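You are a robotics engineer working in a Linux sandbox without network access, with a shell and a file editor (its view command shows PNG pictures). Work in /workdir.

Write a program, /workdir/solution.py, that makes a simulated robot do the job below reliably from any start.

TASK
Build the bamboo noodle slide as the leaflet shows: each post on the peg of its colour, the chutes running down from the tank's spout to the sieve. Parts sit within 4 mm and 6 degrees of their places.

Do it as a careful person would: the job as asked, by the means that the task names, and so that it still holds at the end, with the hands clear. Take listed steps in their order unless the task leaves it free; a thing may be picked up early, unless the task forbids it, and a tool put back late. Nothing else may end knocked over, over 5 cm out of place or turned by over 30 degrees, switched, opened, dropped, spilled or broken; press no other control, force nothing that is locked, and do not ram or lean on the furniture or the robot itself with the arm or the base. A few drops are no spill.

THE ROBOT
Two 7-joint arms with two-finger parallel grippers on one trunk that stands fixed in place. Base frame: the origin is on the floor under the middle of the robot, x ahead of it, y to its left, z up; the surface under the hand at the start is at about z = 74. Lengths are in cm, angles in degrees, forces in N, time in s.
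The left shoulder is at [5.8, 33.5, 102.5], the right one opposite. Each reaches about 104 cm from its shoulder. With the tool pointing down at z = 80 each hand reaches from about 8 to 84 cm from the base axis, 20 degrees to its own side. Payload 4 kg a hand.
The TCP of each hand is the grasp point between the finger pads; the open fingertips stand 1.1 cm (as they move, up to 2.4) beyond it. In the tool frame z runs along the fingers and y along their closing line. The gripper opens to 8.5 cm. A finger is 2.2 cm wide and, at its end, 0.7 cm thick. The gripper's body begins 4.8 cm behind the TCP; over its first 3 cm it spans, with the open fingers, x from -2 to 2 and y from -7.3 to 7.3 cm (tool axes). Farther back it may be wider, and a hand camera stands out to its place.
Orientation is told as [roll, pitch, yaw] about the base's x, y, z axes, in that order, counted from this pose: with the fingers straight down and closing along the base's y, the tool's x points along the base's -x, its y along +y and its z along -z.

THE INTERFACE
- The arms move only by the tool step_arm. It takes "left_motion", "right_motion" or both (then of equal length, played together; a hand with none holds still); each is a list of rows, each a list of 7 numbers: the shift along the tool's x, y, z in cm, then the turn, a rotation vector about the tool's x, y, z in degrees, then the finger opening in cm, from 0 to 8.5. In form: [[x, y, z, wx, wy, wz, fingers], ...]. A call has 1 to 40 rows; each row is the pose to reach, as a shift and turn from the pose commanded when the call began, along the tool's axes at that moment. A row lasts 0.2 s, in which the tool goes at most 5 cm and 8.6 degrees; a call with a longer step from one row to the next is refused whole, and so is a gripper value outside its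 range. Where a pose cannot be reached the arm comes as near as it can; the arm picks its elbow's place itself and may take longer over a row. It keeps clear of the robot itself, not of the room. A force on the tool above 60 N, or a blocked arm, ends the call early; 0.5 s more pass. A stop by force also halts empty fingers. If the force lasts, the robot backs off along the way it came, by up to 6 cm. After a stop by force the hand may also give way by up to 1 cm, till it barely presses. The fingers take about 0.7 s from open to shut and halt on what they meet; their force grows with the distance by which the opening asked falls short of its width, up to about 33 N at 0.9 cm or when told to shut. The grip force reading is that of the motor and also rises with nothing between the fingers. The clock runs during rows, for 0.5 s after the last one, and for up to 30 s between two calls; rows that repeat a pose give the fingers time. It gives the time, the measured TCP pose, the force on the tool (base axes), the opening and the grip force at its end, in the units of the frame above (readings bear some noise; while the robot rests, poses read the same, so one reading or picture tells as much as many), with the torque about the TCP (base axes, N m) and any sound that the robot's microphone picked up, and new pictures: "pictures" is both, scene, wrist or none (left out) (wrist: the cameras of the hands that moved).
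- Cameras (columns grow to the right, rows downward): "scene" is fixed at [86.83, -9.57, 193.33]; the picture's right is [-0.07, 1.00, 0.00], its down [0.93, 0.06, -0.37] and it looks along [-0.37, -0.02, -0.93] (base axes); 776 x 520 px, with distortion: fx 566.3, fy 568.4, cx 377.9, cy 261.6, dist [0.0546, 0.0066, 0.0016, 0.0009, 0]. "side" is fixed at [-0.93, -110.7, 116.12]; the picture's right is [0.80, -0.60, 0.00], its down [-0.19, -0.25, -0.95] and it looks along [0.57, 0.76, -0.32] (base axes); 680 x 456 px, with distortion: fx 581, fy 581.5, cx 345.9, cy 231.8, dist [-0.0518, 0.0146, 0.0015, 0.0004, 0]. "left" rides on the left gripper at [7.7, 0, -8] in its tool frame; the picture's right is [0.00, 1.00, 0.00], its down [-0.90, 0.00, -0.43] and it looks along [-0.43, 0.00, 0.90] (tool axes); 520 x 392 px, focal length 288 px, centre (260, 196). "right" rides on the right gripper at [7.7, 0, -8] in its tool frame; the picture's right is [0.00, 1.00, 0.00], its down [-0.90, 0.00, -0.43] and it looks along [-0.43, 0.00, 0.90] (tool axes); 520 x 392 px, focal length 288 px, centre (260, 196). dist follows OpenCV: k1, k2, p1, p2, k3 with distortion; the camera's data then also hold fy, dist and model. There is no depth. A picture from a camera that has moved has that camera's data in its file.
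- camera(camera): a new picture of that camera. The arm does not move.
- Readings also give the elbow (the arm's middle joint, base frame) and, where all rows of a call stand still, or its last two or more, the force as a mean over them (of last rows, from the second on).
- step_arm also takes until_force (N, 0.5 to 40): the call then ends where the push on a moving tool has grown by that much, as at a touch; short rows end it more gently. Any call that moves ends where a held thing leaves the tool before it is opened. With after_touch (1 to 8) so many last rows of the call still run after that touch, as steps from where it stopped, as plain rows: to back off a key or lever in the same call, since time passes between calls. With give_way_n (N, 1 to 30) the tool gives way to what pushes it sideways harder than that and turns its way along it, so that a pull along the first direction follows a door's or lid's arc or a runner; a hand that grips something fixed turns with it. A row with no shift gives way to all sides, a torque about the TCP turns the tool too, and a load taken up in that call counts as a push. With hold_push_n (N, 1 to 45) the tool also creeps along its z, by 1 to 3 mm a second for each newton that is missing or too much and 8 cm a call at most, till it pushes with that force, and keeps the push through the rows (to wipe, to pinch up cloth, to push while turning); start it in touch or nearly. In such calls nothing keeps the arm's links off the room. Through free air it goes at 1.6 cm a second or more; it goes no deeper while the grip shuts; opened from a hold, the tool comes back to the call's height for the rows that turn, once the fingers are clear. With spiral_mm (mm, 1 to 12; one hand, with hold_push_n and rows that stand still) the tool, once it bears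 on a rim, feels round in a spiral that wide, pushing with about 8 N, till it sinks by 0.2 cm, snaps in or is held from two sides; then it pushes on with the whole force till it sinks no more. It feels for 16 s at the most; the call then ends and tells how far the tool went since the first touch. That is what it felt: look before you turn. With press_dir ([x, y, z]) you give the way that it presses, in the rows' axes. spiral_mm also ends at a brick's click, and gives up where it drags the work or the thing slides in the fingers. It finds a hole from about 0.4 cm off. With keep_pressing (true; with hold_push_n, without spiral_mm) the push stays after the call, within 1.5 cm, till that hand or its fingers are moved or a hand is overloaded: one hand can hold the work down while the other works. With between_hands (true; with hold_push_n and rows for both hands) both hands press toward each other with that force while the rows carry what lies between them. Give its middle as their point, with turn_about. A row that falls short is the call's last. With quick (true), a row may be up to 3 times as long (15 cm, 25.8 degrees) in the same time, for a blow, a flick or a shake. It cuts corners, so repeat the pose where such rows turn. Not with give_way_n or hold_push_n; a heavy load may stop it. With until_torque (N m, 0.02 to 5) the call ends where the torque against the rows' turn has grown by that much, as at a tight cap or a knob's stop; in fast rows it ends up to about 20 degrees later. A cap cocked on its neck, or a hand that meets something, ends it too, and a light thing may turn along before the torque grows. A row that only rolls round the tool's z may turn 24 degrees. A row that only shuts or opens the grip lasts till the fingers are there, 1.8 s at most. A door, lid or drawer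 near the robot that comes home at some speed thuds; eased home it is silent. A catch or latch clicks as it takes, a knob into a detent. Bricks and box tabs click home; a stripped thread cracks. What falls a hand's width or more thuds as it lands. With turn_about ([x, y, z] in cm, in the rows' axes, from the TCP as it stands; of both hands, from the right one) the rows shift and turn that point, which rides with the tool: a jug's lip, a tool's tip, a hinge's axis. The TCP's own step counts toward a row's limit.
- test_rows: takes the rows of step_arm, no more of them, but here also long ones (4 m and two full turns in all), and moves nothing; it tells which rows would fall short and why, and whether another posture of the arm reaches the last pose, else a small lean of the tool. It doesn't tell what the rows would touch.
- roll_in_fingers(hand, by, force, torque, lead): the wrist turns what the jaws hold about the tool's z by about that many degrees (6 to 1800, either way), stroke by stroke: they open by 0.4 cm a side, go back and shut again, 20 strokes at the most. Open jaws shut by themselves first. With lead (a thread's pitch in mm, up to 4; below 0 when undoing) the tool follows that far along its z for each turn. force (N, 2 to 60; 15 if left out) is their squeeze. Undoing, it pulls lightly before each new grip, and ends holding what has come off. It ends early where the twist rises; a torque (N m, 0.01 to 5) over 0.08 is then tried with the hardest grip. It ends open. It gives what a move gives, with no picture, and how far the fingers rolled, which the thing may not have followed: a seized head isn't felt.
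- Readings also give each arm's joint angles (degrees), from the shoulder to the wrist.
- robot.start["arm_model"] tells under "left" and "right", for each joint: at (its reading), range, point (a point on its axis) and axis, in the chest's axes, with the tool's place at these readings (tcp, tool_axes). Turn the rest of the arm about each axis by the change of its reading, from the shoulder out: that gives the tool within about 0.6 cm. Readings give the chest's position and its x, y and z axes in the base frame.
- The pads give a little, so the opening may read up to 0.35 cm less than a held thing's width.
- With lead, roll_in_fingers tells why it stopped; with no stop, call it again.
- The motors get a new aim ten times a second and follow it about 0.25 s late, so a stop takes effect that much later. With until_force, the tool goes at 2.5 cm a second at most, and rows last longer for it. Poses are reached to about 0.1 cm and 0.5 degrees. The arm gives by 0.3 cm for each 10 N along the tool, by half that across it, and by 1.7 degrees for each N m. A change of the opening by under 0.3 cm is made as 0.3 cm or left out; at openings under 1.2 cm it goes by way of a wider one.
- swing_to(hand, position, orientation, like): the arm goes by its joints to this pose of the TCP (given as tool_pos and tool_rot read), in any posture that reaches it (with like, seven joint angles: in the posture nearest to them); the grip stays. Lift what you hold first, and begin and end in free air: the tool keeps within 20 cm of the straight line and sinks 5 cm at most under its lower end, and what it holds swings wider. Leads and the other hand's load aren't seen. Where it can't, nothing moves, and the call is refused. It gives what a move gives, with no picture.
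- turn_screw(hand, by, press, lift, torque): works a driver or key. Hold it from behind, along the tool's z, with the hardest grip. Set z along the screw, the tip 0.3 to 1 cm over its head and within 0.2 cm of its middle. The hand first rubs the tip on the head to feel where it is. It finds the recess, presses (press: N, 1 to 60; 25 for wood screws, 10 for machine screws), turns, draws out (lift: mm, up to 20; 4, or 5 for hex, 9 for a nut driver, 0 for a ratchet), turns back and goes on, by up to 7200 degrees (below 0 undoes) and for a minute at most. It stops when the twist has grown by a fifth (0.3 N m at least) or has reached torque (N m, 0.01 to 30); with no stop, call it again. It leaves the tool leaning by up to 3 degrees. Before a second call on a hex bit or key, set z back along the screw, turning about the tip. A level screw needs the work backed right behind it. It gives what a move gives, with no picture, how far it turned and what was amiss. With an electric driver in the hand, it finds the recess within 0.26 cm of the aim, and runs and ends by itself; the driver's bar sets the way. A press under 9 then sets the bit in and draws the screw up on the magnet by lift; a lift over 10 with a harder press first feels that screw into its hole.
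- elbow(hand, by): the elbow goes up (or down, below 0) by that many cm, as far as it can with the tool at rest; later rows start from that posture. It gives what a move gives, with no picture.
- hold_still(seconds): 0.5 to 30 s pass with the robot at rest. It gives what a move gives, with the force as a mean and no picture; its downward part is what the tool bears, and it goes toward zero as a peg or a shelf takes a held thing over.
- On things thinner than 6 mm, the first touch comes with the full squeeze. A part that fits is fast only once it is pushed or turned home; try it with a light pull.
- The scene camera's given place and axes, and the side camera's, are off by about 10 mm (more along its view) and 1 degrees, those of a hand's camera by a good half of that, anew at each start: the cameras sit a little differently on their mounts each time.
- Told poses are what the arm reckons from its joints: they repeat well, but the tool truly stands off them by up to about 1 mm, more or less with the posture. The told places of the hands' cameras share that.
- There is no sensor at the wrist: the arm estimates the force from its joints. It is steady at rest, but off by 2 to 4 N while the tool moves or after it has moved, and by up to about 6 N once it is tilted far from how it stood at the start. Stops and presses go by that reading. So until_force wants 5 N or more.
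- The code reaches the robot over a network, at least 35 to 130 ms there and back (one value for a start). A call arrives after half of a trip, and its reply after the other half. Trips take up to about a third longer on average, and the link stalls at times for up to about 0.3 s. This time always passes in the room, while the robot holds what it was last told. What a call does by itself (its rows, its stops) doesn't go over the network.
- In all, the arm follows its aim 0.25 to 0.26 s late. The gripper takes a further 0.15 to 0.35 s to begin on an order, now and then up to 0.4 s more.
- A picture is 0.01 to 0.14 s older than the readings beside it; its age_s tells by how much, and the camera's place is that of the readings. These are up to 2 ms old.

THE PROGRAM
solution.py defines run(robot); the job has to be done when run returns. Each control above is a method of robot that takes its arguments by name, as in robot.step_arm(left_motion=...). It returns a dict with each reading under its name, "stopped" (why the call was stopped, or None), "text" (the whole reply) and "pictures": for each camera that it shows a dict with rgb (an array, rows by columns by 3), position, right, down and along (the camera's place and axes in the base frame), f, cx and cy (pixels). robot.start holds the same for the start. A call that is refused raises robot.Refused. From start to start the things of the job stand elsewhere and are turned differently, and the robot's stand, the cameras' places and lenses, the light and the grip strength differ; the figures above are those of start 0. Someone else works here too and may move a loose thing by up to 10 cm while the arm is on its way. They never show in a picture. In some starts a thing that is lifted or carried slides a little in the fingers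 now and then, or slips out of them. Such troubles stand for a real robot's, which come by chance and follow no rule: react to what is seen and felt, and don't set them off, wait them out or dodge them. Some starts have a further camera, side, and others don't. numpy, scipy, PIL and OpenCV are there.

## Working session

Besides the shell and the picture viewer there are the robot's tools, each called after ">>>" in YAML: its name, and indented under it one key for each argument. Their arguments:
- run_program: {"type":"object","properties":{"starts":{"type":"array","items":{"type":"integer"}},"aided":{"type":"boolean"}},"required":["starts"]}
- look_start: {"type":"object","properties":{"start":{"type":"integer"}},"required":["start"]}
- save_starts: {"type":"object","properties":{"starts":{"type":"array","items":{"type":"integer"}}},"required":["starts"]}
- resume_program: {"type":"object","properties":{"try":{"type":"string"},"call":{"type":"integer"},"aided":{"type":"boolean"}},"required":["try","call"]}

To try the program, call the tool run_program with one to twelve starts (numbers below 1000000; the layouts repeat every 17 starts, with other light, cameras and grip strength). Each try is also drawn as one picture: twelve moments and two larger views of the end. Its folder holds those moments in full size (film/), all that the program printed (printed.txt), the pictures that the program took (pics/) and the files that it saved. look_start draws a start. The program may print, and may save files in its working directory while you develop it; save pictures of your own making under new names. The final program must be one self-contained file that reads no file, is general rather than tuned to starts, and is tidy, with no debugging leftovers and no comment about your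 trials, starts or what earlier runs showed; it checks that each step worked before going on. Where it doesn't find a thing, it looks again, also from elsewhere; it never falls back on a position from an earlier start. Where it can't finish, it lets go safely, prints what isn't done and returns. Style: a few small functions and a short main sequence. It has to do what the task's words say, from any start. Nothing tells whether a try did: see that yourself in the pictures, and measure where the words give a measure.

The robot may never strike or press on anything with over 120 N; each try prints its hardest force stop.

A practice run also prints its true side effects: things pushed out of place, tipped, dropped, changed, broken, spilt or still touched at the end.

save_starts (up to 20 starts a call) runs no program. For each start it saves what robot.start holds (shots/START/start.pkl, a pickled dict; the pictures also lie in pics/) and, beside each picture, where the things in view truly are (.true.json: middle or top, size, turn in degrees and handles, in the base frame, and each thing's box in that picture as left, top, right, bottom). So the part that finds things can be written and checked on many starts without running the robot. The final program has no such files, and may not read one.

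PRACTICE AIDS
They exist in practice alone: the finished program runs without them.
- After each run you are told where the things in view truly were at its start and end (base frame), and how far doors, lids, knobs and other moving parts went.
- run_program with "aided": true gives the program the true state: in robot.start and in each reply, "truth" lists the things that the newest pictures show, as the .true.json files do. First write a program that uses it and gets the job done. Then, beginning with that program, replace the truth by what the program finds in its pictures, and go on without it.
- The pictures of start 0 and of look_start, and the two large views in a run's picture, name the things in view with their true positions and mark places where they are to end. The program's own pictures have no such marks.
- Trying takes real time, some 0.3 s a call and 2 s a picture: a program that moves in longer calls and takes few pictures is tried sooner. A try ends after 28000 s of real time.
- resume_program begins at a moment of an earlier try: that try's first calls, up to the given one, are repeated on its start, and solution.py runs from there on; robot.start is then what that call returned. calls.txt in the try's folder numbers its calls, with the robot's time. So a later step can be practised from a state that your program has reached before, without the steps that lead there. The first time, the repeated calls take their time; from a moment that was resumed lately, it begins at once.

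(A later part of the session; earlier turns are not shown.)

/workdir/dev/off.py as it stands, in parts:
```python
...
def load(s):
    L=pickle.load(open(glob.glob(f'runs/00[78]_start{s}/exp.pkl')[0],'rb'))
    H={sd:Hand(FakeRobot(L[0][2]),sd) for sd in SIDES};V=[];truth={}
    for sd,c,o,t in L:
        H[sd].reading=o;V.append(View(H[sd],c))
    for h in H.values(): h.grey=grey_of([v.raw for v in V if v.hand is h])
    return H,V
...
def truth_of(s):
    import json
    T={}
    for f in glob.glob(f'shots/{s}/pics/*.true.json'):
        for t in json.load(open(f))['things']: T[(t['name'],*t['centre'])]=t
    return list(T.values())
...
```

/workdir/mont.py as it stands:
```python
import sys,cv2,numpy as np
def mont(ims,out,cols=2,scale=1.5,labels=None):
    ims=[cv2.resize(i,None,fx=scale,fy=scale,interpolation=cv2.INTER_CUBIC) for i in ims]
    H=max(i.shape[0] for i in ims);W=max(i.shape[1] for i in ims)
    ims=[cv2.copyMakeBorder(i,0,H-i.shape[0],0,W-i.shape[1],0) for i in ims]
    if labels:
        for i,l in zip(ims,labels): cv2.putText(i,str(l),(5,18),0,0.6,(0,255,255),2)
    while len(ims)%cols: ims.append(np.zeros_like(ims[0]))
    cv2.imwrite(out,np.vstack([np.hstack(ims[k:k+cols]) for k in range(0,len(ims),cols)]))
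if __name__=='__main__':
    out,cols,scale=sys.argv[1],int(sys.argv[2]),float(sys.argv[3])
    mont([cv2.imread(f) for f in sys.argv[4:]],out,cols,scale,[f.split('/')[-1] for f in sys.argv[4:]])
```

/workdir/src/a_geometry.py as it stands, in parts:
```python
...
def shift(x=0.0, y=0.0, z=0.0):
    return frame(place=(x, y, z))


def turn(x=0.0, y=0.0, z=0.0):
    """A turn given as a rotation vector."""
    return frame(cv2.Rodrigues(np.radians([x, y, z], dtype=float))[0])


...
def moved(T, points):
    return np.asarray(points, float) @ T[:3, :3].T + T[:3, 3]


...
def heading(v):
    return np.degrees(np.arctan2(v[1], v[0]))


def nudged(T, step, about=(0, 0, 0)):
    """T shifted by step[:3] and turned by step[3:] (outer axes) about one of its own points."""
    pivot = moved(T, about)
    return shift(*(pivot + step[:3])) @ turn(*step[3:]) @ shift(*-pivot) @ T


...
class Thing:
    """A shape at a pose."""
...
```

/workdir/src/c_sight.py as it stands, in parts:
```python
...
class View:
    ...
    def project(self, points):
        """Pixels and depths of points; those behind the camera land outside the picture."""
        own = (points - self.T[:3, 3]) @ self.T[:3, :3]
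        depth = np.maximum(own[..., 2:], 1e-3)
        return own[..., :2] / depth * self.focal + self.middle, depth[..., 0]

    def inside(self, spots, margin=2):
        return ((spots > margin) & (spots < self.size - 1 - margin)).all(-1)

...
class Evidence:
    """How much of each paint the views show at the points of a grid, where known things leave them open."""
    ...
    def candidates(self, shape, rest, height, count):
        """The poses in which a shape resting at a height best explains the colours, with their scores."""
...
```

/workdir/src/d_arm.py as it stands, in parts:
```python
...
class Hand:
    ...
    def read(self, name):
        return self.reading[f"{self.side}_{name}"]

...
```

View /workdir/v/a.png

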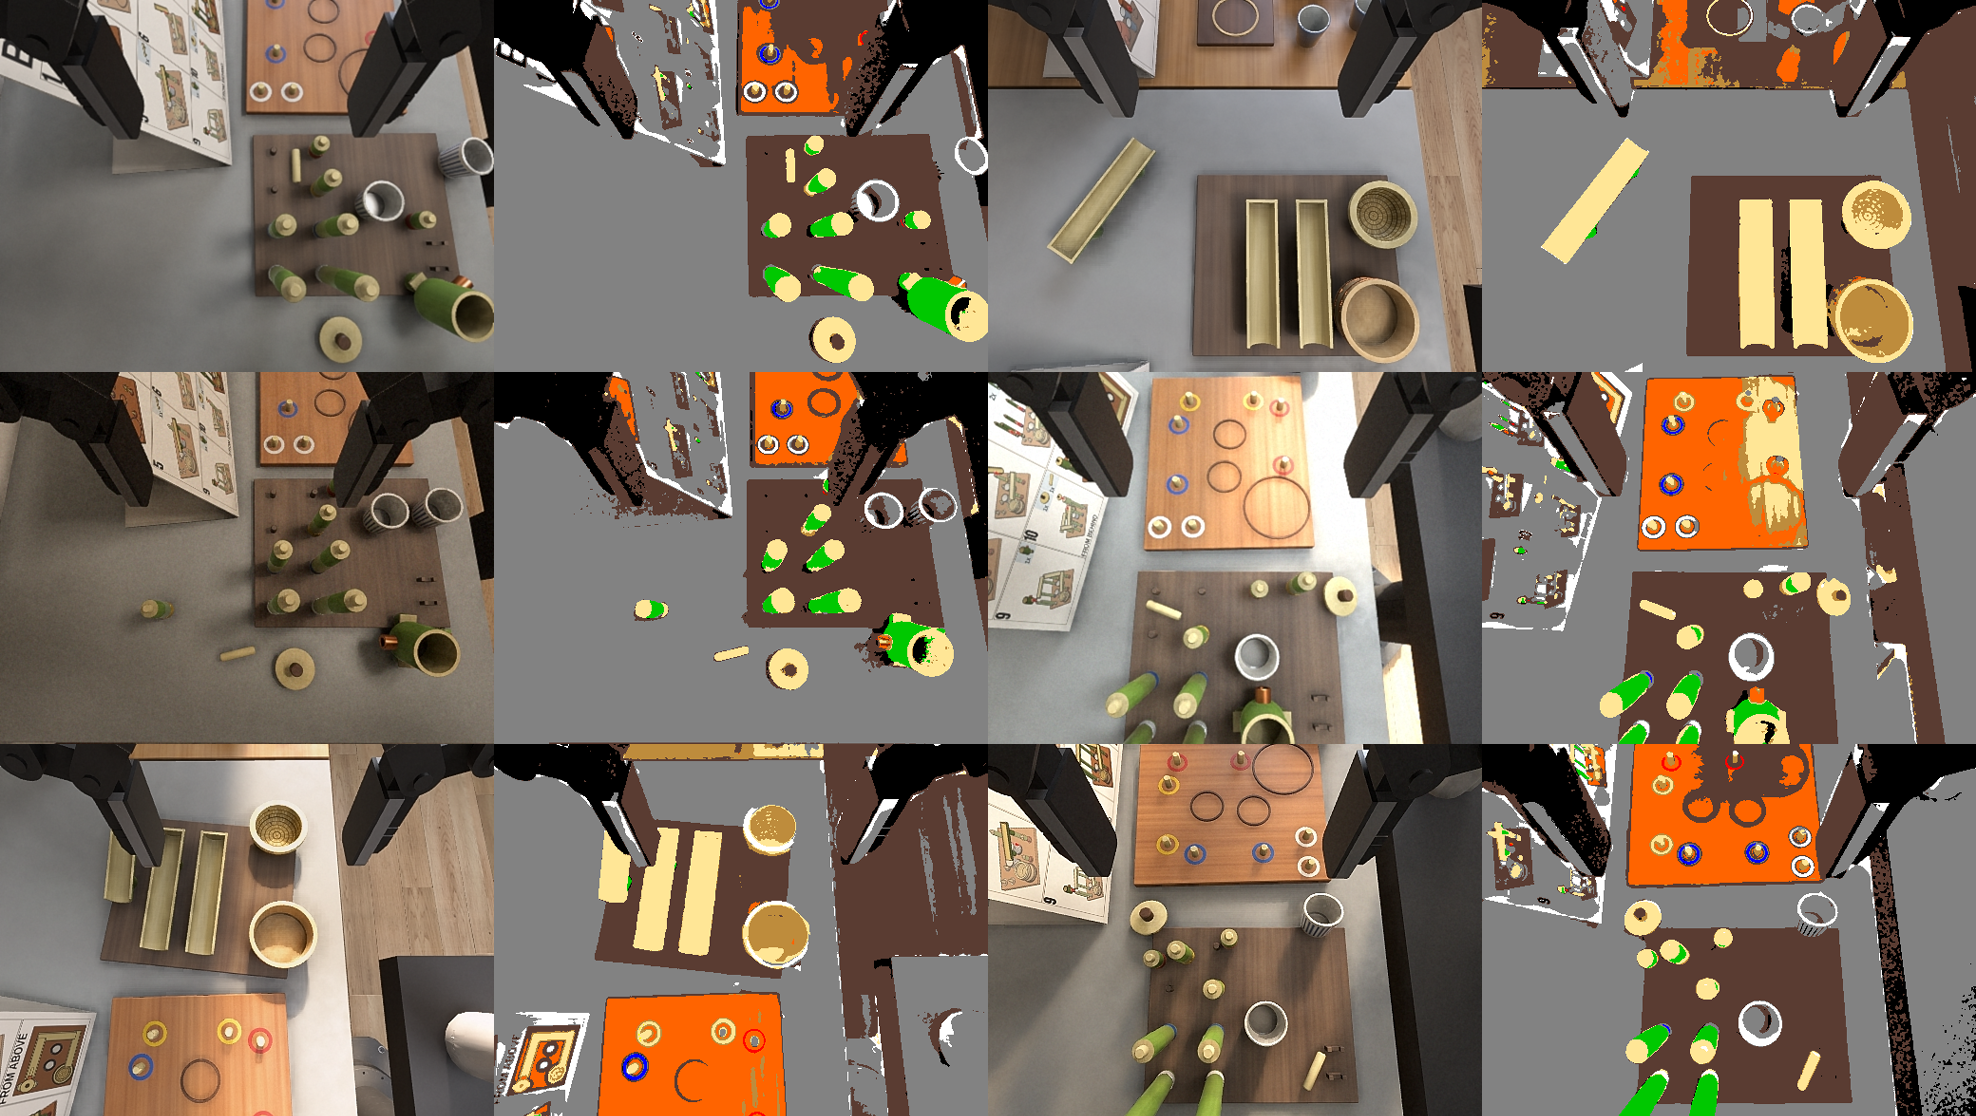

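```bash
cd /workdir && cat > src/e_bench.py <<'EOF'


# ---------------------------------------------------------------- what stands where

WORK_AREA = np.array([(16, -92), (92, 56)])
FLAT = np.array([1, 1, 0.01, 0.01, 0.01, 1])
LANDMARKS = np.array([(*place, BASE_TOP) for place in [*sum(PEGS.values(), []), *CUP_RINGS, TUB_RING]])
KIT = {CHUTE: 3, TUB: 1, SIEVE: 1, TANK: 1, CUP: 2, **{post: 2 for post in POSTS.values()}, LID: 1, SPOUT: 1}


def refit(thing, views, others, spread, axes=None):
    """A thing where the views show it, and how well its edges match there."""
    change, match = fit([thing], views, others, spread, axes)
    return Thing(thing.shape, change @ thing.T), match


def calibrate(hands, views):
    """Finds the base and, from how it shows in the views, how each camera sits on its hand."""
    def sightings(T):
        fits = [(view, *refit(Thing(BASE, T), [view], [], FLAT * (1.3, 1.3, 1, 1, 1, 2))) for view in views
                if view.inside(view.project(moved(T, LANDMARKS))[0]).sum() >= 7]
        return [(view, *refit(base, [view], [], (0.2, 0.2, 0.5, 1, 1, 0.5))) for view, base, _ in fits]

    def unpack(x):
        for hand, offset in zip(hands, x[6:].reshape(-1, 6)):
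            hand.mount = shift(*offset[:3]) @ turn(*offset[3:])
        return nudged(rough, x[:6])

    def misfit(x):
        marks = moved(unpack(x), LANDMARKS)
        errors = [(view.project(marks)[0] - spots)[view.inside(spots)].ravel() / 0.5 for view, spots in seen]
        return np.concatenate([*errors, x / np.r_[9, 9, 0.05, 0.05, 0.05, 9, np.tile([0.6] * 6, len(hands))]])

    guesses = [T @ end for _, T in Evidence(views, [], *WORK_AREA).candidates(BASE, 0, TABLE_TOP, 2)
               for end in (SAME, turn(z=180))]
    rough, found = max(((T, sightings(T)) for T in guesses), key=lambda pair: sum(match for *_, match in pair[1]))
    seen = [(view, view.project(moved(base.T, LANDMARKS))[0]) for view, base, match in found if match > 0.25]
    r = least_squares(misfit, np.zeros(6 + 6 * len(hands)), loss="soft_l1")
    return Thing(BASE, unpack(r.x)), found, r
EOF
cat > /tmp/x.py <<'EOF'
exec(open('dev/off.py').read())
for s in range(17):
    H,V=load(s);t=time.time()
    base,found,r=calibrate(list(H.values()),V)
    tb=[t for t in truth_of(s) if 'base' in t['name']][0]
    print(s,round(time.time()-t,1),base.T[:3,3]-tb['centre'],round(heading(base.T[:3,0])-tb['yaw'],1),np.array([m for *_,m in found]),'rms',(r.fun[:-18].std()*.5).round(2));print('    ',r.x[6:])
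    pickle.dump((base.T,{k:h.mount for k,h in H.items()}),open(f'dev/cal{s}.pkl','wb'))
EOF
python3 /tmp/x.py
```

```text
0 4.9 [-0.06  0.07 -1.69] -0.1 [0.67 0.6  0.59 0.7  0.72 0.61 0.72 0.58 0.48 0.56 0.55] rms 0.18
     [-0.11  0.19  0.38 -0.39  0.35  0.24  0.22 -0.44 -0.01  0.26 -0.18 -0.03]
1 4.2 [-0.03 -0.02 -1.71] -0.2 [0.68 0.68 0.66 0.72 0.74 0.64 0.59 0.59 0.56] rms 0.13
     [-0.19 -0.1  -0.16  0.01 -0.63 -0.34  0.09  0.3  -0.27 -0.47 -0.22 -0.27]
2 4.4 [-0.13  0.02 -1.72] 0.3 [0.56 0.66 0.69 0.6  0.7  0.62 0.43 0.53 0.56] rms 0.28
     [ 0.21  0.9   0.26  0.3  -0.36 -0.    0.11 -0.19  0.1   0.23 -0.83  0.36]
3 4.4 [-0.06  0.16 -1.74] -0.0 [0.6  0.64 0.59 0.61 0.66 0.63 0.59 0.58 0.62] rms 0.13
     [-0.29  0.29  0.3  -0.47  0.07 -0.15 -0.47  0.28 -0.46 -0.19 -0.36  0.13]
4 4.5 [-0.07  0.   -1.7 ] -0.3 [0.64 0.66 0.61 0.51 0.7  0.61 0.47 0.58 0.62] rms 0.21
     [-0.26 -0.54  0.56 -0.58  0.01  0.18  0.   -0.16 -1.72  0.19  0.25 -0.  ]
5 4.2 [-0.18 -0.01 -1.72] -0.4 [0.57 0.58 0.62 0.67 0.69 0.58 0.61 0.61 0.62] rms 0.13
     [-0.44 -0.14  0.04  0.11 -0.06  0.13  0.61 -0.63 -0.05 -0.14 -0.16  0.43]
6 4.3 [-0.07 -0.2  -1.7 ] -0.3 [0.55 0.47 0.54 0.6  0.57 0.46 0.62 0.62 0.57] rms 0.17
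     [-0.22 -0.12 -1.02 -0.43  0.22 -0.21  0.14 -0.15 -0.62  0.05 -0.17  0.09]
7 4.4 [-0.16 -0.04 -1.64] -0.5 [0.53 0.56 0.5  0.41 0.62 0.58 0.44 0.55 0.56] rms 0.33
     [-0.77 -0.18  0.61 -0.33  0.67 -0.02 -0.39  0.14  0.33 -0.39  0.25  0.4 ]
8 4.2 [-0.09 -0.04 -1.7 ] -0.6 [0.63 0.63 0.58 0.66 0.67 0.62 0.49 0.62 0.58] rms 0.16
     [ 0.15 -0.06  0.73 -0.23 -0.25 -0.15  0.26 -0.65 -1.41 -0.08  0.17  0.35]
9 4.3 [-0.1  -0.01 -1.72] 0.0 [0.57 0.56 0.56 0.64 0.64 0.56 0.56 0.56 0.59] rms 0.16
     [-0.11  0.34 -0.79 -0.17  0.33  0.11  0.34 -0.17  0.16  0.47 -0.14 -0.26]
10 4.2 [ 0.05 -0.15 -1.73] -0.4 [0.54 0.63 0.61 0.68 0.68 0.63 0.55 0.56 0.66] rms 0.16
     [-0.69  0.21  0.45  0.36  0.12 -0.38 -0.63  0.61 -1.09 -0.09  0.09  0.3 ]
11 4.2 [ 0.03  0.03 -1.73] 0.1 [0.58 0.58 0.54 0.63 0.65 0.58 0.6  0.6  0.62] rms 0.24
     [-0.05  0.27  0.48 -0.84 -0.23 -0.06  0.29  0.21  0.62  0.13 -0.19 -0.06]
12 4.3 [-0.   -0.08 -1.73] 0.2 [0.67 0.57 0.61 0.68 0.66 0.62 0.54 0.56 0.32 0.6  0.6 ] rms 0.34
     [-0.07 -0.85  0.33  0.63 -0.79 -0.11 -0.06  0.13  0.58 -0.41 -0.16  0.29]
13 4.6 [-0.02  0.03 -1.7 ] 0.1 [0.7  0.71 0.58 0.71 0.76 0.68 0.64 0.52 0.41 0.49 0.5 ] rms 0.28
     [-0.3   0.2   0.35 -0.39 -0.09 -0.78  0.41 -0.    0.45  0.75 -0.22 -0.09]
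14 4.1 [-0.02  0.01 -1.74] 0.2 [0.59 0.55 0.59 0.65 0.64 0.53 0.66 0.59 0.63] rms 0.23
     [ 0.15 -0.31  0.45  0.23  0.31 -0.39  0.33  0.12  0.1  -0.28  0.36 -0.05]
15 4.2 [-0.   -0.05 -1.69] 0.3 [0.59 0.57 0.57 0.65 0.64 0.55 0.62 0.65 0.63] rms 0.15
     [ 0.33  0.04 -0.13 -0.28  0.24 -0.2  -0.35  0.09 -1.71  0.02  0.06 -0.32]
16 4.3 [-0.07 -0.04 -1.76] -0.3 [0.53 0.37 0.46 0.55 0.51 0.43 0.63 0.66 0.61] rms 0.3
     [ 0.1  -0.24 -0.46 -0.33 -0.22 -0.33 -0.21 -0.19  0.78  0.3  -0.18  0.45]
```

```bash
cd /workdir && ls -la . src dev v | head -120 && cat src/a_geometry.py
```

```text
.:
total 116
drwxr-xr-x  9 agent agent  4096 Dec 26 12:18 .
drwxr-xr-x 22 root  root   4096 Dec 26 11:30 ..
-rw-r--r--  1 agent agent   941 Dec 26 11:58 calib0.py
drwxr-xr-x  2 agent agent  4096 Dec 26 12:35 dev
-rw-r--r--  1 agent agent  5000 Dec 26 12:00 fitshape.py
-rw-r--r--  1 agent agent   831 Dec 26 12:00 fs1.py
-rw-r--r--  1 agent agent  1980 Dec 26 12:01 fs2.py
-rw-r--r--  1 agent agent   543 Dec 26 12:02 fs3.py
-rw-r--r--  1 agent agent  3488 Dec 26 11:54 lib0.py
-rw-r--r--  1 agent agent   754 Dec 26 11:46 mont.py
-rw-r--r--  1 agent agent  2289 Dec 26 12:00 p1.pkl
-rw-r--r--  1 agent agent  5133 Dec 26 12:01 p2.pkl
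-rw-r--r--  1 agent agent  5133 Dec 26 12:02 p3.pkl
drwxr-xr-x  2 agent agent  4096 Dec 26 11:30 pics
drwxr-xr-x 27 agent agent  4096 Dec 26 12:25 runs
-rw-r--r--  1 agent agent  4636 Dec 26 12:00 shapes_dev.py
drwxr-xr-x 19 agent agent  4096 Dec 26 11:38 shots
-rw-r--r--  1 agent agent 14311 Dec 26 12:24 solution.py
drwxr-xr-x  2 agent agent  4096 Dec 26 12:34 src
drwxr-xr-x  3 agent agent  4096 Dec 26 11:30 start0
-rw-r--r--  1 agent agent   847 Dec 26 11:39 util.py
drwxr-xr-x  2 agent agent  4096 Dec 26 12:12 v

dev:
total 88
drwxr-xr-x 2 agent agent 4096 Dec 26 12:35 .
drwxr-xr-x 9 agent agent 4096 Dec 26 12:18 ..
-rw-r--r-- 1 agent agent  619 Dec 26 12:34 cal0.pkl
-rw-r--r-- 1 agent agent  619 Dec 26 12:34 cal1.pkl
-rw-r--r-- 1 agent agent  619 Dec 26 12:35 cal10.pkl
-rw-r--r-- 1 agent agent  619 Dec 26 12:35 cal11.pkl
-rw-r--r-- 1 agent agent  619 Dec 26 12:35 cal12.pkl
-rw-r--r-- 1 agent agent  619 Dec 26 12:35 cal13.pkl
-rw-r--r-- 1 agent agent  619 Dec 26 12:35 cal14.pkl
-rw-r--r-- 1 agent agent  619 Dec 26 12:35 cal15.pkl
-rw-r--r-- 1 agent agent  619 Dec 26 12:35 cal16.pkl
-rw-r--r-- 1 agent agent  619 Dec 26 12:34 cal2.pkl
-rw-r--r-- 1 agent agent  619 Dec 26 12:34 cal3.pkl
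-rw-r--r-- 1 agent agent  619 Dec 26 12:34 cal4.pkl
-rw-r--r-- 1 agent agent  619 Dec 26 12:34 cal5.pkl
-rw-r--r-- 1 agent agent  619 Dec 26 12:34 cal6.pkl
-rw-r--r-- 1 agent agent  619 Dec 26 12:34 cal7.pkl
-rw-r--r-- 1 agent agent  619 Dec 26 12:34 cal8.pkl
-rw-r--r-- 1 agent agent  619 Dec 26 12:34 cal9.pkl
-rw-r--r-- 1 agent agent 1690 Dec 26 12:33 off.py
-rw-r--r-- 1 agent agent 1110 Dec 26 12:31 ortho.py
-rw-r--r-- 1 agent agent 2144 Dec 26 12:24 survey0.py

src:
total 60
drwxr-xr-x 2 agent agent  4096 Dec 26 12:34 .
drwxr-xr-x 9 agent agent  4096 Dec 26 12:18 ..
-rw-r--r-- 1 agent agent  8949 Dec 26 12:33 a_geometry.py
-rw-r--r-- 1 agent agent  8360 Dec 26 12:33 b_parts.py
-rw-r--r-- 1 agent agent 15647 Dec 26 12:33 c_sight.py
-rw-r--r-- 1 agent agent  4186 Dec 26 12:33 d_arm.py
-rw-r--r-- 1 agent agent  2046 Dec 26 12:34 e_bench.py

v:
total 36380
drwxr-xr-x 2 agent agent    4096 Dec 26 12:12 .
drwxr-xr-x 9 agent agent    4096 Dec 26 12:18 ..
-rw-r--r-- 1 agent agent 2389027 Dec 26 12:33 a.png
-rw-r--r-- 1 agent agent 1744743 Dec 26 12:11 b.png
-rw-r--r-- 1 agent agent 1750315 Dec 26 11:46 c.png
-rw-r--r-- 1 agent agent 2672542 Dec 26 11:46 d.png
-rw-r--r-- 1 agent agent 2722259 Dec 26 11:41 l0.png
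-rw-r--r-- 1 agent agent 2688315 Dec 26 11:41 l1.png
-rw-r--r-- 1 agent agent 2249229 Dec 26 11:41 l2.png
-rw-r--r-- 1 agent agent 2584247 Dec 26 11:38 m0.png
-rw-r--r-- 1 agent agent 2461857 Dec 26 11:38 m1.png
-rw-r--r-- 1 agent agent 2363520 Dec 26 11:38 m2.png
-rw-r--r-- 1 agent agent 2400470 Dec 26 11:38 m3.png
-rw-r--r-- 1 agent agent  550161 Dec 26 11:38 m4.png
-rw-r--r-- 1 agent agent  586290 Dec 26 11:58 r0.png
-rw-r--r-- 1 agent agent  606098 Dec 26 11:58 r8.png
-rw-r--r-- 1 agent agent 4886989 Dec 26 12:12 s10.png
-rw-r--r-- 1 agent agent 4523384 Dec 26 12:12 s2.png
-rw-r--r-- 1 agent agent   21878 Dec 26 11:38 truth.txt
"""Builds the bamboo noodle slide of the leaflet.

The hand cameras are calibrated on the base, every part is found by fitting its model to the pictures, and each
part is measured again before it is gripped, in the fingers, and once it is in its place. Units: cm, degrees, N.
"""
import itertools
from collections import namedtuple
from functools import cached_property, lru_cache

import cv2
import numpy as np
from numpy.linalg import inv, norm
from scipy import ndimage
from scipy.optimize import least_squares
from scipy.spatial import cKDTree
from scipy.spatial.transform import Rotation

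# ---------------------------------------------------------------- frames

UP = np.array([0.0, 0.0, 1.0])
SAME = np.eye(4)


def frame(rotation=np.eye(3), place=(0, 0, 0)):
    T = np.eye(4)
    T[:3, :3], T[:3, 3] = rotation, place
    return T


def shift(x=0.0, y=0.0, z=0.0):
    return frame(place=(x, y, z))


def turn(x=0.0, y=0.0, z=0.0):
    """A turn given as a rotation vector."""
    return frame(cv2.Rodrigues(np.radians([x, y, z], dtype=float))[0])


def turn_of(T):
    return Rotation.from_matrix(T[:3, :3]).as_rotvec(degrees=True)


def moved(T, points):
    return np.asarray(points, float) @ T[:3, :3].T + T[:3, 3]


def unit(v):
    return v / np.maximum(norm(v, axis=-1, keepdims=True), 1e-9)


def angle(a, b):
    return np.degrees(np.arccos(np.clip(unit(np.asarray(a, float)) @ unit(np.asarray(b, float)), -1, 1)))


def heading(v):
    return np.degrees(np.arctan2(v[1], v[0]))


def nudged(T, step, about=(0, 0, 0)):
    """T shifted by step[:3] and turned by step[3:] (outer axes) about one of its own points."""
    pivot = moved(T, about)
    return shift(*(pivot + step[:3])) @ turn(*step[3:]) @ shift(*-pivot) @ T


def spaced(length, step):
    """Fractions of a length, evenly spread about a step apart."""
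    count = max(1, int(np.ceil(length / step)))
    return (np.arange(count) + 0.5) / count


# ---------------------------------------------------------------- solids

class Box:
    def __init__(self, T, size, paint):
        self.T, self.back, self.half, self.paint = T, inv(T), np.array(size) / 2, paint
        self.centre, self.radius = T[:3, 3], norm(self.half)

    def hit(self, eye, rays):
        """Depth and paint where rays (in the solid's frame) first meet it."""
        rays = np.where(np.abs(rays) < 1e-9, 1e-9, rays)
        middle, reach = -eye / rays, self.half / np.abs(rays)
        enter, leave = (middle - reach).max(1), (middle + reach).min(1)
        return np.where((enter < leave) & (enter > 0), enter, np.inf), np.full(len(rays), self.paint)

    def edges(self, eye, step):
        """Points on the lines that may show as edges from the eye, and the lines' directions."""
        points, along = [], []
        for axis, a, b in itertools.product(range(3), (-1, 1), (-1, 1)):
            s = 2 * spaced(2 * self.half[axis], step) - 1
            points.append(np.roll(np.c_[s, a + 0 * s, b + 0 * s], axis, 1) * self.half)
            along.append(np.tile(np.eye(3)[axis], (len(s), 1)))
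        return np.vstack(points), np.vstack(along)

    def skin(self, step):
        grid = np.meshgrid(*[np.linspace(-1, 1, int(2 * h / step) + 2) for h in self.half])
        points = np.stack(grid, -1).reshape(-1, 3)
        return points[np.abs(points).max(1) == 1] * self.half


class Lathe:
    """A profile of (radius, height, paint of the next stretch) spun about z; a half one keeps only x > 0.

    The profile runs outward along the bottom, up the outside and inward along the top.
    """

    def __init__(self, T, profile, half=False):
        self.T, self.back, self.is_half = T, inv(T), half
        self.corners = np.array([p[:2] for p in profile], float)
        self.paints = np.array([p[2] for p in profile[:-1]])
        self.start, self.run = self.corners[:-1], np.diff(self.corners, axis=0)
        self.a, self.b = unit(self.run)[:, 1], -unit(self.run)[:, 0]
        self.c = self.a * self.start[:, 0] + self.b * self.start[:, 1]
        middle = (self.corners[:, 1].min() + self.corners[:, 1].max()) / 2
        self.centre, self.radius = moved(T, (0, 0, middle)), norm(self.corners - (0, middle), axis=1).max()

    def hit(self, eye, rays):
        a, b, (x, y, z) = self.a, self.b, rays.T[:, :, None]
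        k = self.c - b * eye[2]
        A = a * a * (x * x + y * y) - (b * z) ** 2
        B = a * a * (eye[0] * x + eye[1] * y) + k * b * z
        C = a * a * (eye[0] ** 2 + eye[1] ** 2) - k * k
        with np.errstate(all="ignore"):
            t = np.where(a == 0, k / np.minimum(b * z, -1e-9), (-B - np.sign(a) * np.sqrt(B * B - A * C)) / A)
            r = np.hypot(eye[0] + t * x, eye[1] + t * y) - self.start[:, 0]
            h = eye[2] + t * z - self.start[:, 1]
            s = (r * self.run[:, 0] + h * self.run[:, 1]) / (self.run ** 2).sum(1)
            good = (t > 0) & (s >= 0) & (s <= 1) & (np.abs(a * r + b * h) < 1e-3)
            if self.is_half:
                good &= eye[0] + t * x > 0
        t = np.where(good, t, np.inf)
        return t.min(1), self.paints[t.argmin(1)]

    def circle(self, r, z, step):
        w = 2 * np.pi * spaced(2 * np.pi * r, step)
        return np.c_[r * np.cos(w), r * np.sin(w), z + 0 * w], np.c_[-np.sin(w), np.cos(w), 0 * w]

    def edges(self, eye, step):
        lines = [self.circle(r, z, step) for r, z in np.unique(self.corners, axis=0) if r > 0]
        for start, run, a, b, c in zip(self.start, self.run, self.a, self.b, self.c):
            lean, reach = c - b * eye[2], a * np.hypot(eye[0], eye[1])
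            for side in (-1, 1) if abs(lean) < abs(reach) else ():
                w = np.arctan2(eye[1], eye[0]) + side * np.arccos(lean / reach)
                plane = np.array([[np.cos(w), np.sin(w), 0], [0, 0, 1]])
                s = spaced(norm(run), step)[:, None]
                lines.append(((start + s * run) @ plane, unit(run @ plane) + 0 * s))
        points, along = (np.vstack(column) for column in zip(*lines))
        keep = (points[:, 0] > 0) | (not self.is_half)
        return points[keep], along[keep]

    def skin(self, step):
        rings = [start + s * run for start, run in zip(self.start, self.run)
                 for s in np.linspace(0, 1, int(norm(run) / step) + 2)[:-1]] + [self.corners[-1]]
        points = np.vstack([self.circle(r, z, step)[0] for r, z in rings])
        return points[(points[:, 0] > 0) | (not self.is_half)]


class Shape:
    """Solids joined rigidly, with the tilts at which they can rest, the turns that change nothing, and grips."""

    def __init__(self, name, solids, rests=((0, 0),), spins=(SAME,), grips=(), step=0.4):
        self.name, self.solids, self.spins, self.grips = name, solids, np.array(spins), grips
        self.skin = np.vstack([moved(s.T, s.skin(step)) for s in solids])
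        self.centre = (self.skin.min(0) + self.skin.max(0)) / 2
        self.radius = norm(self.skin - self.centre, axis=1).max() + 0.1
        self.rests = [self.grounded(turn(*tilt)) for tilt in rests]
        self.is_round = len(spins) > 2

    def grounded(self, T):
        """The pose T moved so that the shape stands on the origin."""
        return shift(*-moved(T, self.centre)[:2], -moved(T, self.skin)[:, 2].min()) @ T


class Thing:
    """A shape at a pose."""

    def __init__(self, shape, T):
        self.shape, self.T = shape, T

    @property
    def centre(self):
        return moved(self.T, self.shape.centre)

    @property
    def skin(self):
        return moved(self.T, self.shape.skin)

    def edges(self, eye, step):
        points, along = [], []
        for solid in self.shape.solids:
            T = self.T @ solid.T
            own_points, own_along = solid.edges((eye - T[:3, 3]) @ T[:3, :3], step)
            points.append(moved(T, own_points))
            along.append(own_along @ T[:3, :3].T)
        return np.vstack(points), np.vstack(along)


def passing(eye, rays, ball):
    """Which rays pass through the ball that holds a shape or solid."""
    to = ball.centre - eye
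    return np.flatnonzero(to @ to - (rays @ to) ** 2 < ball.radius ** 2)


def cast(things, eye, rays):
    """Depth, paint and index of the thing that each unit ray meets first (inf, 0, -1 where it meets none)."""
    depth, paint, owner = np.full(len(rays), np.inf), np.zeros(len(rays), int), np.full(len(rays), -1)
    for index, thing in enumerate(things):
        own_eye, own_rays = (eye - thing.T[:3, 3]) @ thing.T[:3, :3], rays @ thing.T[:3, :3]
        near = passing(own_eye, own_rays, thing.shape)
        for solid in thing.shape.solids if len(near) else ():
            some = near[passing(own_eye, own_rays[near], solid)]
            if len(some):
                t, p = solid.hit(moved(solid.back, own_eye), own_rays[some] @ solid.T[:3, :3])
                first = t < depth[some]
                depth[some[first]], paint[some[first]], owner[some[first]] = t[first], p[first], index
    return depth, paint, owner
```

```bash
cd /workdir && cat src/b_parts.py
```

```text
# ---------------------------------------------------------------- the kit

GREEN, PALE, WOOD, BOARD, COPPER, BROWN, RED, YELLOW, BLUE, WHITE, GREY, BLACK = range(1, 13)
FACE = 16  # added to a paint to tell two neighbouring faces of one colour apart
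TABLE_TOP, BASE_TOP, TRAY_TOP = 74.0, 1.6, 0.8
FINGERS_DOWN = turn(y=180)
SPINS = [turn(z=a) for a in range(0, 360, 15)]
PEGS = {RED: [(9.08, -9.04), (-1.92, -9.04)], YELLOW: [(10.5, 6.45), (10.5, -4.55)],
        BLUE: [(-5.02, 8.26), (5.98, 8.26)], WHITE: [(-12.23, 10.86), (-12.23, 5.66)]}
POST_HEIGHTS = {RED: 3.8, YELLOW: 7.6, BLUE: 11.4, WHITE: 14.8}
CUP_RINGS, TUB_RING = [(-3.84, 0.68), (3.97, -0.32)], (-9.24, -7.54)
SPOUT_HEIGHT = 3.46

Grip = namedtuple("Grip", "T width opening cost firm")


def fingertips(width):
    """How far the fingertips stand beyond the TCP at an opening."""
    return 1.1 + 5.75 * (np.sqrt(1 - ((width / 2 - 0.57) / 5.75) ** 2) - 0.765)


def grips(contact, width, bites, tilts=(0, 15, 30, 45, 60), flips=(0,), gap=0.9, cost=0.0, firm=True):
    """Tool poses that close along the y of a contact frame, from above it or tilted about that y.

    A bite is how far the fingertips reach past the contact. Grips that aren't firm serve only to set a part down.
    """
    return [Grip(contact @ turn(y=tilt) @ turn(z=flip) @ FINGERS_DOWN @ shift(z=bite - fingertips(width)), width,
                 min(width + 2 * gap * share, 8.5), cost + rank + (tilt / 25) ** 2 + 3 * (1 - share), firm)
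            for (rank, bite), tilt, flip, share
            in itertools.product(enumerate(bites), sorted({*tilts, *-np.array(tilts)}), flips, (1, 0.5))]


def make_base():
    solids = [Box(shift(z=BASE_TOP / 2), (31.4, 26.2, BASE_TOP), BOARD)]
    for paint, places in PEGS.items():
        for place in places:
            T = shift(*place, BASE_TOP + 0.01)
            solids.append(Lathe(T, [(1.8, 0, paint), (1.25, 0)]))
            solids.append(Lathe(T, [(0.6, 0, PALE), (0.6, 1.5, PALE), (0.45, 1.8, PALE), (0, 1.8)]))
    for place, r in [(CUP_RINGS[0], 2.48), (CUP_RINGS[1], 2.48), (TUB_RING, 4.98)]:
        profile = [(r + 0.37, 0, BROWN), (r + 0.37, 0.22, BROWN), (r, 0.22, BROWN), (r, 0)]
        solids.append(Lathe(shift(*place, BASE_TOP), profile))
    return Shape("base", solids, step=0.5)


def make_post(name, band):
    h = POST_HEIGHTS[band]
    profile = [(0, 1.9, BLACK), (0.68, 1.9, BLACK), (0.68, 0, GREEN), (1.19, 0, GREEN), (1.19, 0.5, band),
               (1.24, 0.5, band), (1.24, 1.8, band), (1.19, 1.8, GREEN), (1.19, h, PALE), (0.6, h, PALE + FACE),
               (0.6, h + 0.9, PALE), (0.42, h + 1.2, PALE), (0, h + 1.2)]
    high = grips(shift(z=max(h - 1.6, 2.6)), 2.38, (1.7, 0.8))
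    low = grips(shift(z=h / 2 + 0.6), 2.38, (0.3,), tilts=(30, 45, 60), cost=3)
    return Shape(name, [Lathe(SAME, profile)], [(0, 0), (0, 90)], SPINS, high + low)


def make_chute():
    axis = shift(z=4.17) @ turn(y=4)
    pipe = [(0, -9.5, PALE), (2.1, -9.5, GREEN), (2.1, 9.5, PALE), (1.7, 9.5, PALE + FACE), (1.7, -9.1, PALE + FACE),
            (0, -9.1)]
    solids = [Lathe(axis @ turn(y=90), pipe, half=True), Box(axis @ shift(x=-9.3), (0.4, 3.4, 0.01), PALE)]
    solids += [Box(axis @ shift(y=y), (19, 0.4, 0.01), PALE) for y in (-1.9, 1.9)]
    for x, h in ((-5.5, 2.7), (5.5, 1.95)):
        profile = [(0, 1.3, BLACK), (0.68, 1.3, BLACK), (0.68, 0, GREEN), (1.23, 0, GREEN), (1.23, h, GREEN), (0, h)]
        solids.append(Lathe(shift(x), profile))
    across = [grip for flip in (0, 180) for x, cost in ((1.6, 0), (4, 2))
              for grip in grips(turn(z=flip) @ shift(x, 0, 4.0), 4.16, (1.5,), (0, 15, 30, 45), gap=0.8, cost=cost)]
    end = grips(axis @ shift(x=-9.3) @ turn(z=90), 0.4, (0.8,), (0, 35, 42), (0, 180), cost=3, firm=False)
    legs = [grip for x in (-5.5, 5.5) for grip in
            grips(shift(x, 0, 1) @ turn(x=180) @ turn(z=90), 2.46, (0.5,), (45,), (0, 180), cost=3, firm=False)]
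    return Shape("chute", solids, [(0, 0), (79, 0), (-79, 0), (180, 0)], grips=across + end + legs)


def make_tank():
    body = [(0, 1.8, GREEN), (2.87, 1.8, GREEN), (2.87, 8, PALE), (2.42, 8, PALE + FACE), (2.42, 2.6, PALE + FACE),
            (0, 2.6)]
    boss = [(0.96, 2.6, COPPER), (0.96, 4.5, COPPER), (0.65, 4.5, BLACK), (0.65, 2.9, BLACK), (0, 2.9)]
    solids = [Lathe(SAME, body), Lathe(shift(z=SPOUT_HEIGHT) @ turn(y=90), boss), Box(shift(z=1.62), (2.4, 7.6, 0.36), PALE)]
    solids += [Lathe(shift(y=y), [(0, 0, GREEN), (1.26, 0, GREEN), (1.26, 1.5)]) for y in (-2.6, 2.6)]
    round_about = [grip for spin in SPINS for grip in grips(spin @ shift(z=6.3), 5.78, (1.3, 0.3), (0, 20, 35, 50))]
    return Shape("tank", solids, [(0, 0), (0, -83), (78, 0), (-78, 0), (180, 0)], grips=round_about)


def make_lid():
    profile = [(0, 0, PALE), (2.3, 0, PALE), (2.3, 0.6, PALE), (2.9, 0.6, PALE), (2.9, 1.1, PALE), (0.85, 1.1, BROWN),
               (0.85, 2.55, BROWN), (0, 2.55)]
    knob = grips(shift(z=2.1), 1.7, (0.65, 0.3), (0, 15, 30))
    disc = grips(shift(z=0.85), 5.8, (0.4, 0.1), (0, 15, 30, 45, 75, 105, 135), cost=4)
    return Shape("lid", [Lathe(SAME, profile)], [(0, 0), (0, 145)], SPINS, knob + disc)


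def make_spout():
    profile = [(0, -1, BLACK), (0.36, -1, BLACK), (0.36, -2.6, PALE), (0.48, -2.6, PALE), (0.58, -2.45, PALE),
               (0.58, 2.45, PALE), (0.48, 2.6, PALE), (0.36, 2.6, BLACK), (0.36, 1, BLACK), (0, 1)]
    spins = [spin @ end for spin in SPINS[::2] for end in (SAME, turn(y=180))]
    near_end = grips(shift(z=1.2) @ turn(y=90), 1.16, (0.36, 0.05), (0, 15, 30), (0, 180))
    return Shape("spout", [Lathe(SAME, profile)], [(0, 90)], spins, near_end)


def make_cup():
    profile = [(0, 0, WHITE), (2.26, 0, WHITE + FACE), (2.82, 4.55, WHITE), (2.49, 4.55, WHITE + FACE),
               (1.98, 0.5, WHITE + FACE), (0, 0.5)]
    outside = grips(shift(z=3.6), 5.56, (1.2, 0.3))
    wall = grips(shift(0, 2.6, 4.1) @ turn(x=-7), 0.35, (1.2,), (0, 15), (0, 180), gap=0.6, cost=4)
    return Shape("cup", [Lathe(SAME, profile)], [(0, 0), (0, 83), (180, 0)], SPINS, outside + wall)


def make_tub():
    bands = [(4.72, 0.7, COPPER), (4.75, 1.05, WOOD + FACE), (4.92, 3.0, COPPER), (4.95, 3.35, WOOD + FACE)]
    profile = [(0, 0, WOOD), (4.66, 0, WOOD + FACE), *bands, (5.01, 4.1, WOOD), (4.38, 4.1, WOOD + FACE),
               (4.1, 0.7, WOOD + FACE), (0, 0.7)]
    wall = grips(shift(0, 4.55, 3.1) @ turn(x=-4.7), 0.93, (1.4,), (0, 15, 30), (0, 180))
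    return Shape("tub", [Lathe(SAME, profile)], [(0, 0), (180, 0)], SPINS, wall)


def make_sieve():
    profile = [(0, 0, WOOD), (3.1, 0, WOOD), (4.1, 2.38, PALE), (4.78, 2.38, PALE), (4.78, 3.13, PALE),
               (3.84, 3.13, WOOD), (2.8, 0.4, WOOD), (0, 0.4)]
    flange = grips(shift(0, 4.28, 2.8), 1.05, (0.4,), (0, 15), (0, 180), gap=0.7)
    return Shape("sieve", [Lathe(SAME, profile)], [(0, 0), (180, 0)], SPINS, flange)


def make_tray(name, size):
    return Shape(name, [Box(shift(z=TRAY_TOP / 2), (*size, TRAY_TOP), BROWN)], spins=[SAME, turn(z=180)], step=0.5)


def make_gripper(width):
    """The fingers and palm as their own camera sees them, a little enlarged."""
    def link(a, b, thick, wide):
        a, b = np.array(a), np.array(b)
        return shift(0, *(a + b) / 2) @ turn(x=-heading((b - a)[::-1])), (wide, thick, norm(b - a) + thick * 0.6)

    y, tip = width / 2, fingertips(width)
    bend = np.arccos((y - 0.57) / 5.75) - np.radians(56.8)
    finger = [(shift(0, y + 0.7, tip - 1.8), (2.6, 1.6, 4.0)), (shift(0, y + 1.55, tip - 4.8), (3.3, 3.2, 2.4)),
              link((1.32, -7.75), (y + 0.75, tip - 4.45), 1.6, 4.2),
              link((y + 2.4, tip - 5.1), (3.06 + 3.17 * np.cos(bend), -8.35 + 3.17 * np.sin(bend)), 1.7, 3.1)]
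    boxes = [Box(side @ T, size, BLACK) for T, size in finger for side in (SAME, turn(z=180))]
    return Shape("gripper", boxes + [Box(shift(z=-7.7), (4.3, 7.8, 6.2), BLACK)], step=4)


BASE, CHUTE, TANK, LID, SPOUT = make_base(), make_chute(), make_tank(), make_lid(), make_spout()
CUP, TUB, SIEVE = make_cup(), make_tub(), make_sieve()
POSTS = {band: make_post(f"{name} post", band)
         for name, band in (("white", WHITE), ("blue", BLUE), ("yellow", YELLOW), ("red", RED))}
TRAYS = [make_tray("post tray", (30, 25.4)), make_tray("chute tray", (30, 26))]
LEAFLET = Shape("leaflet", [Box(turn(y=32) @ shift(z=15.5), (0.2, 42, 31), WHITE)], step=1)
```

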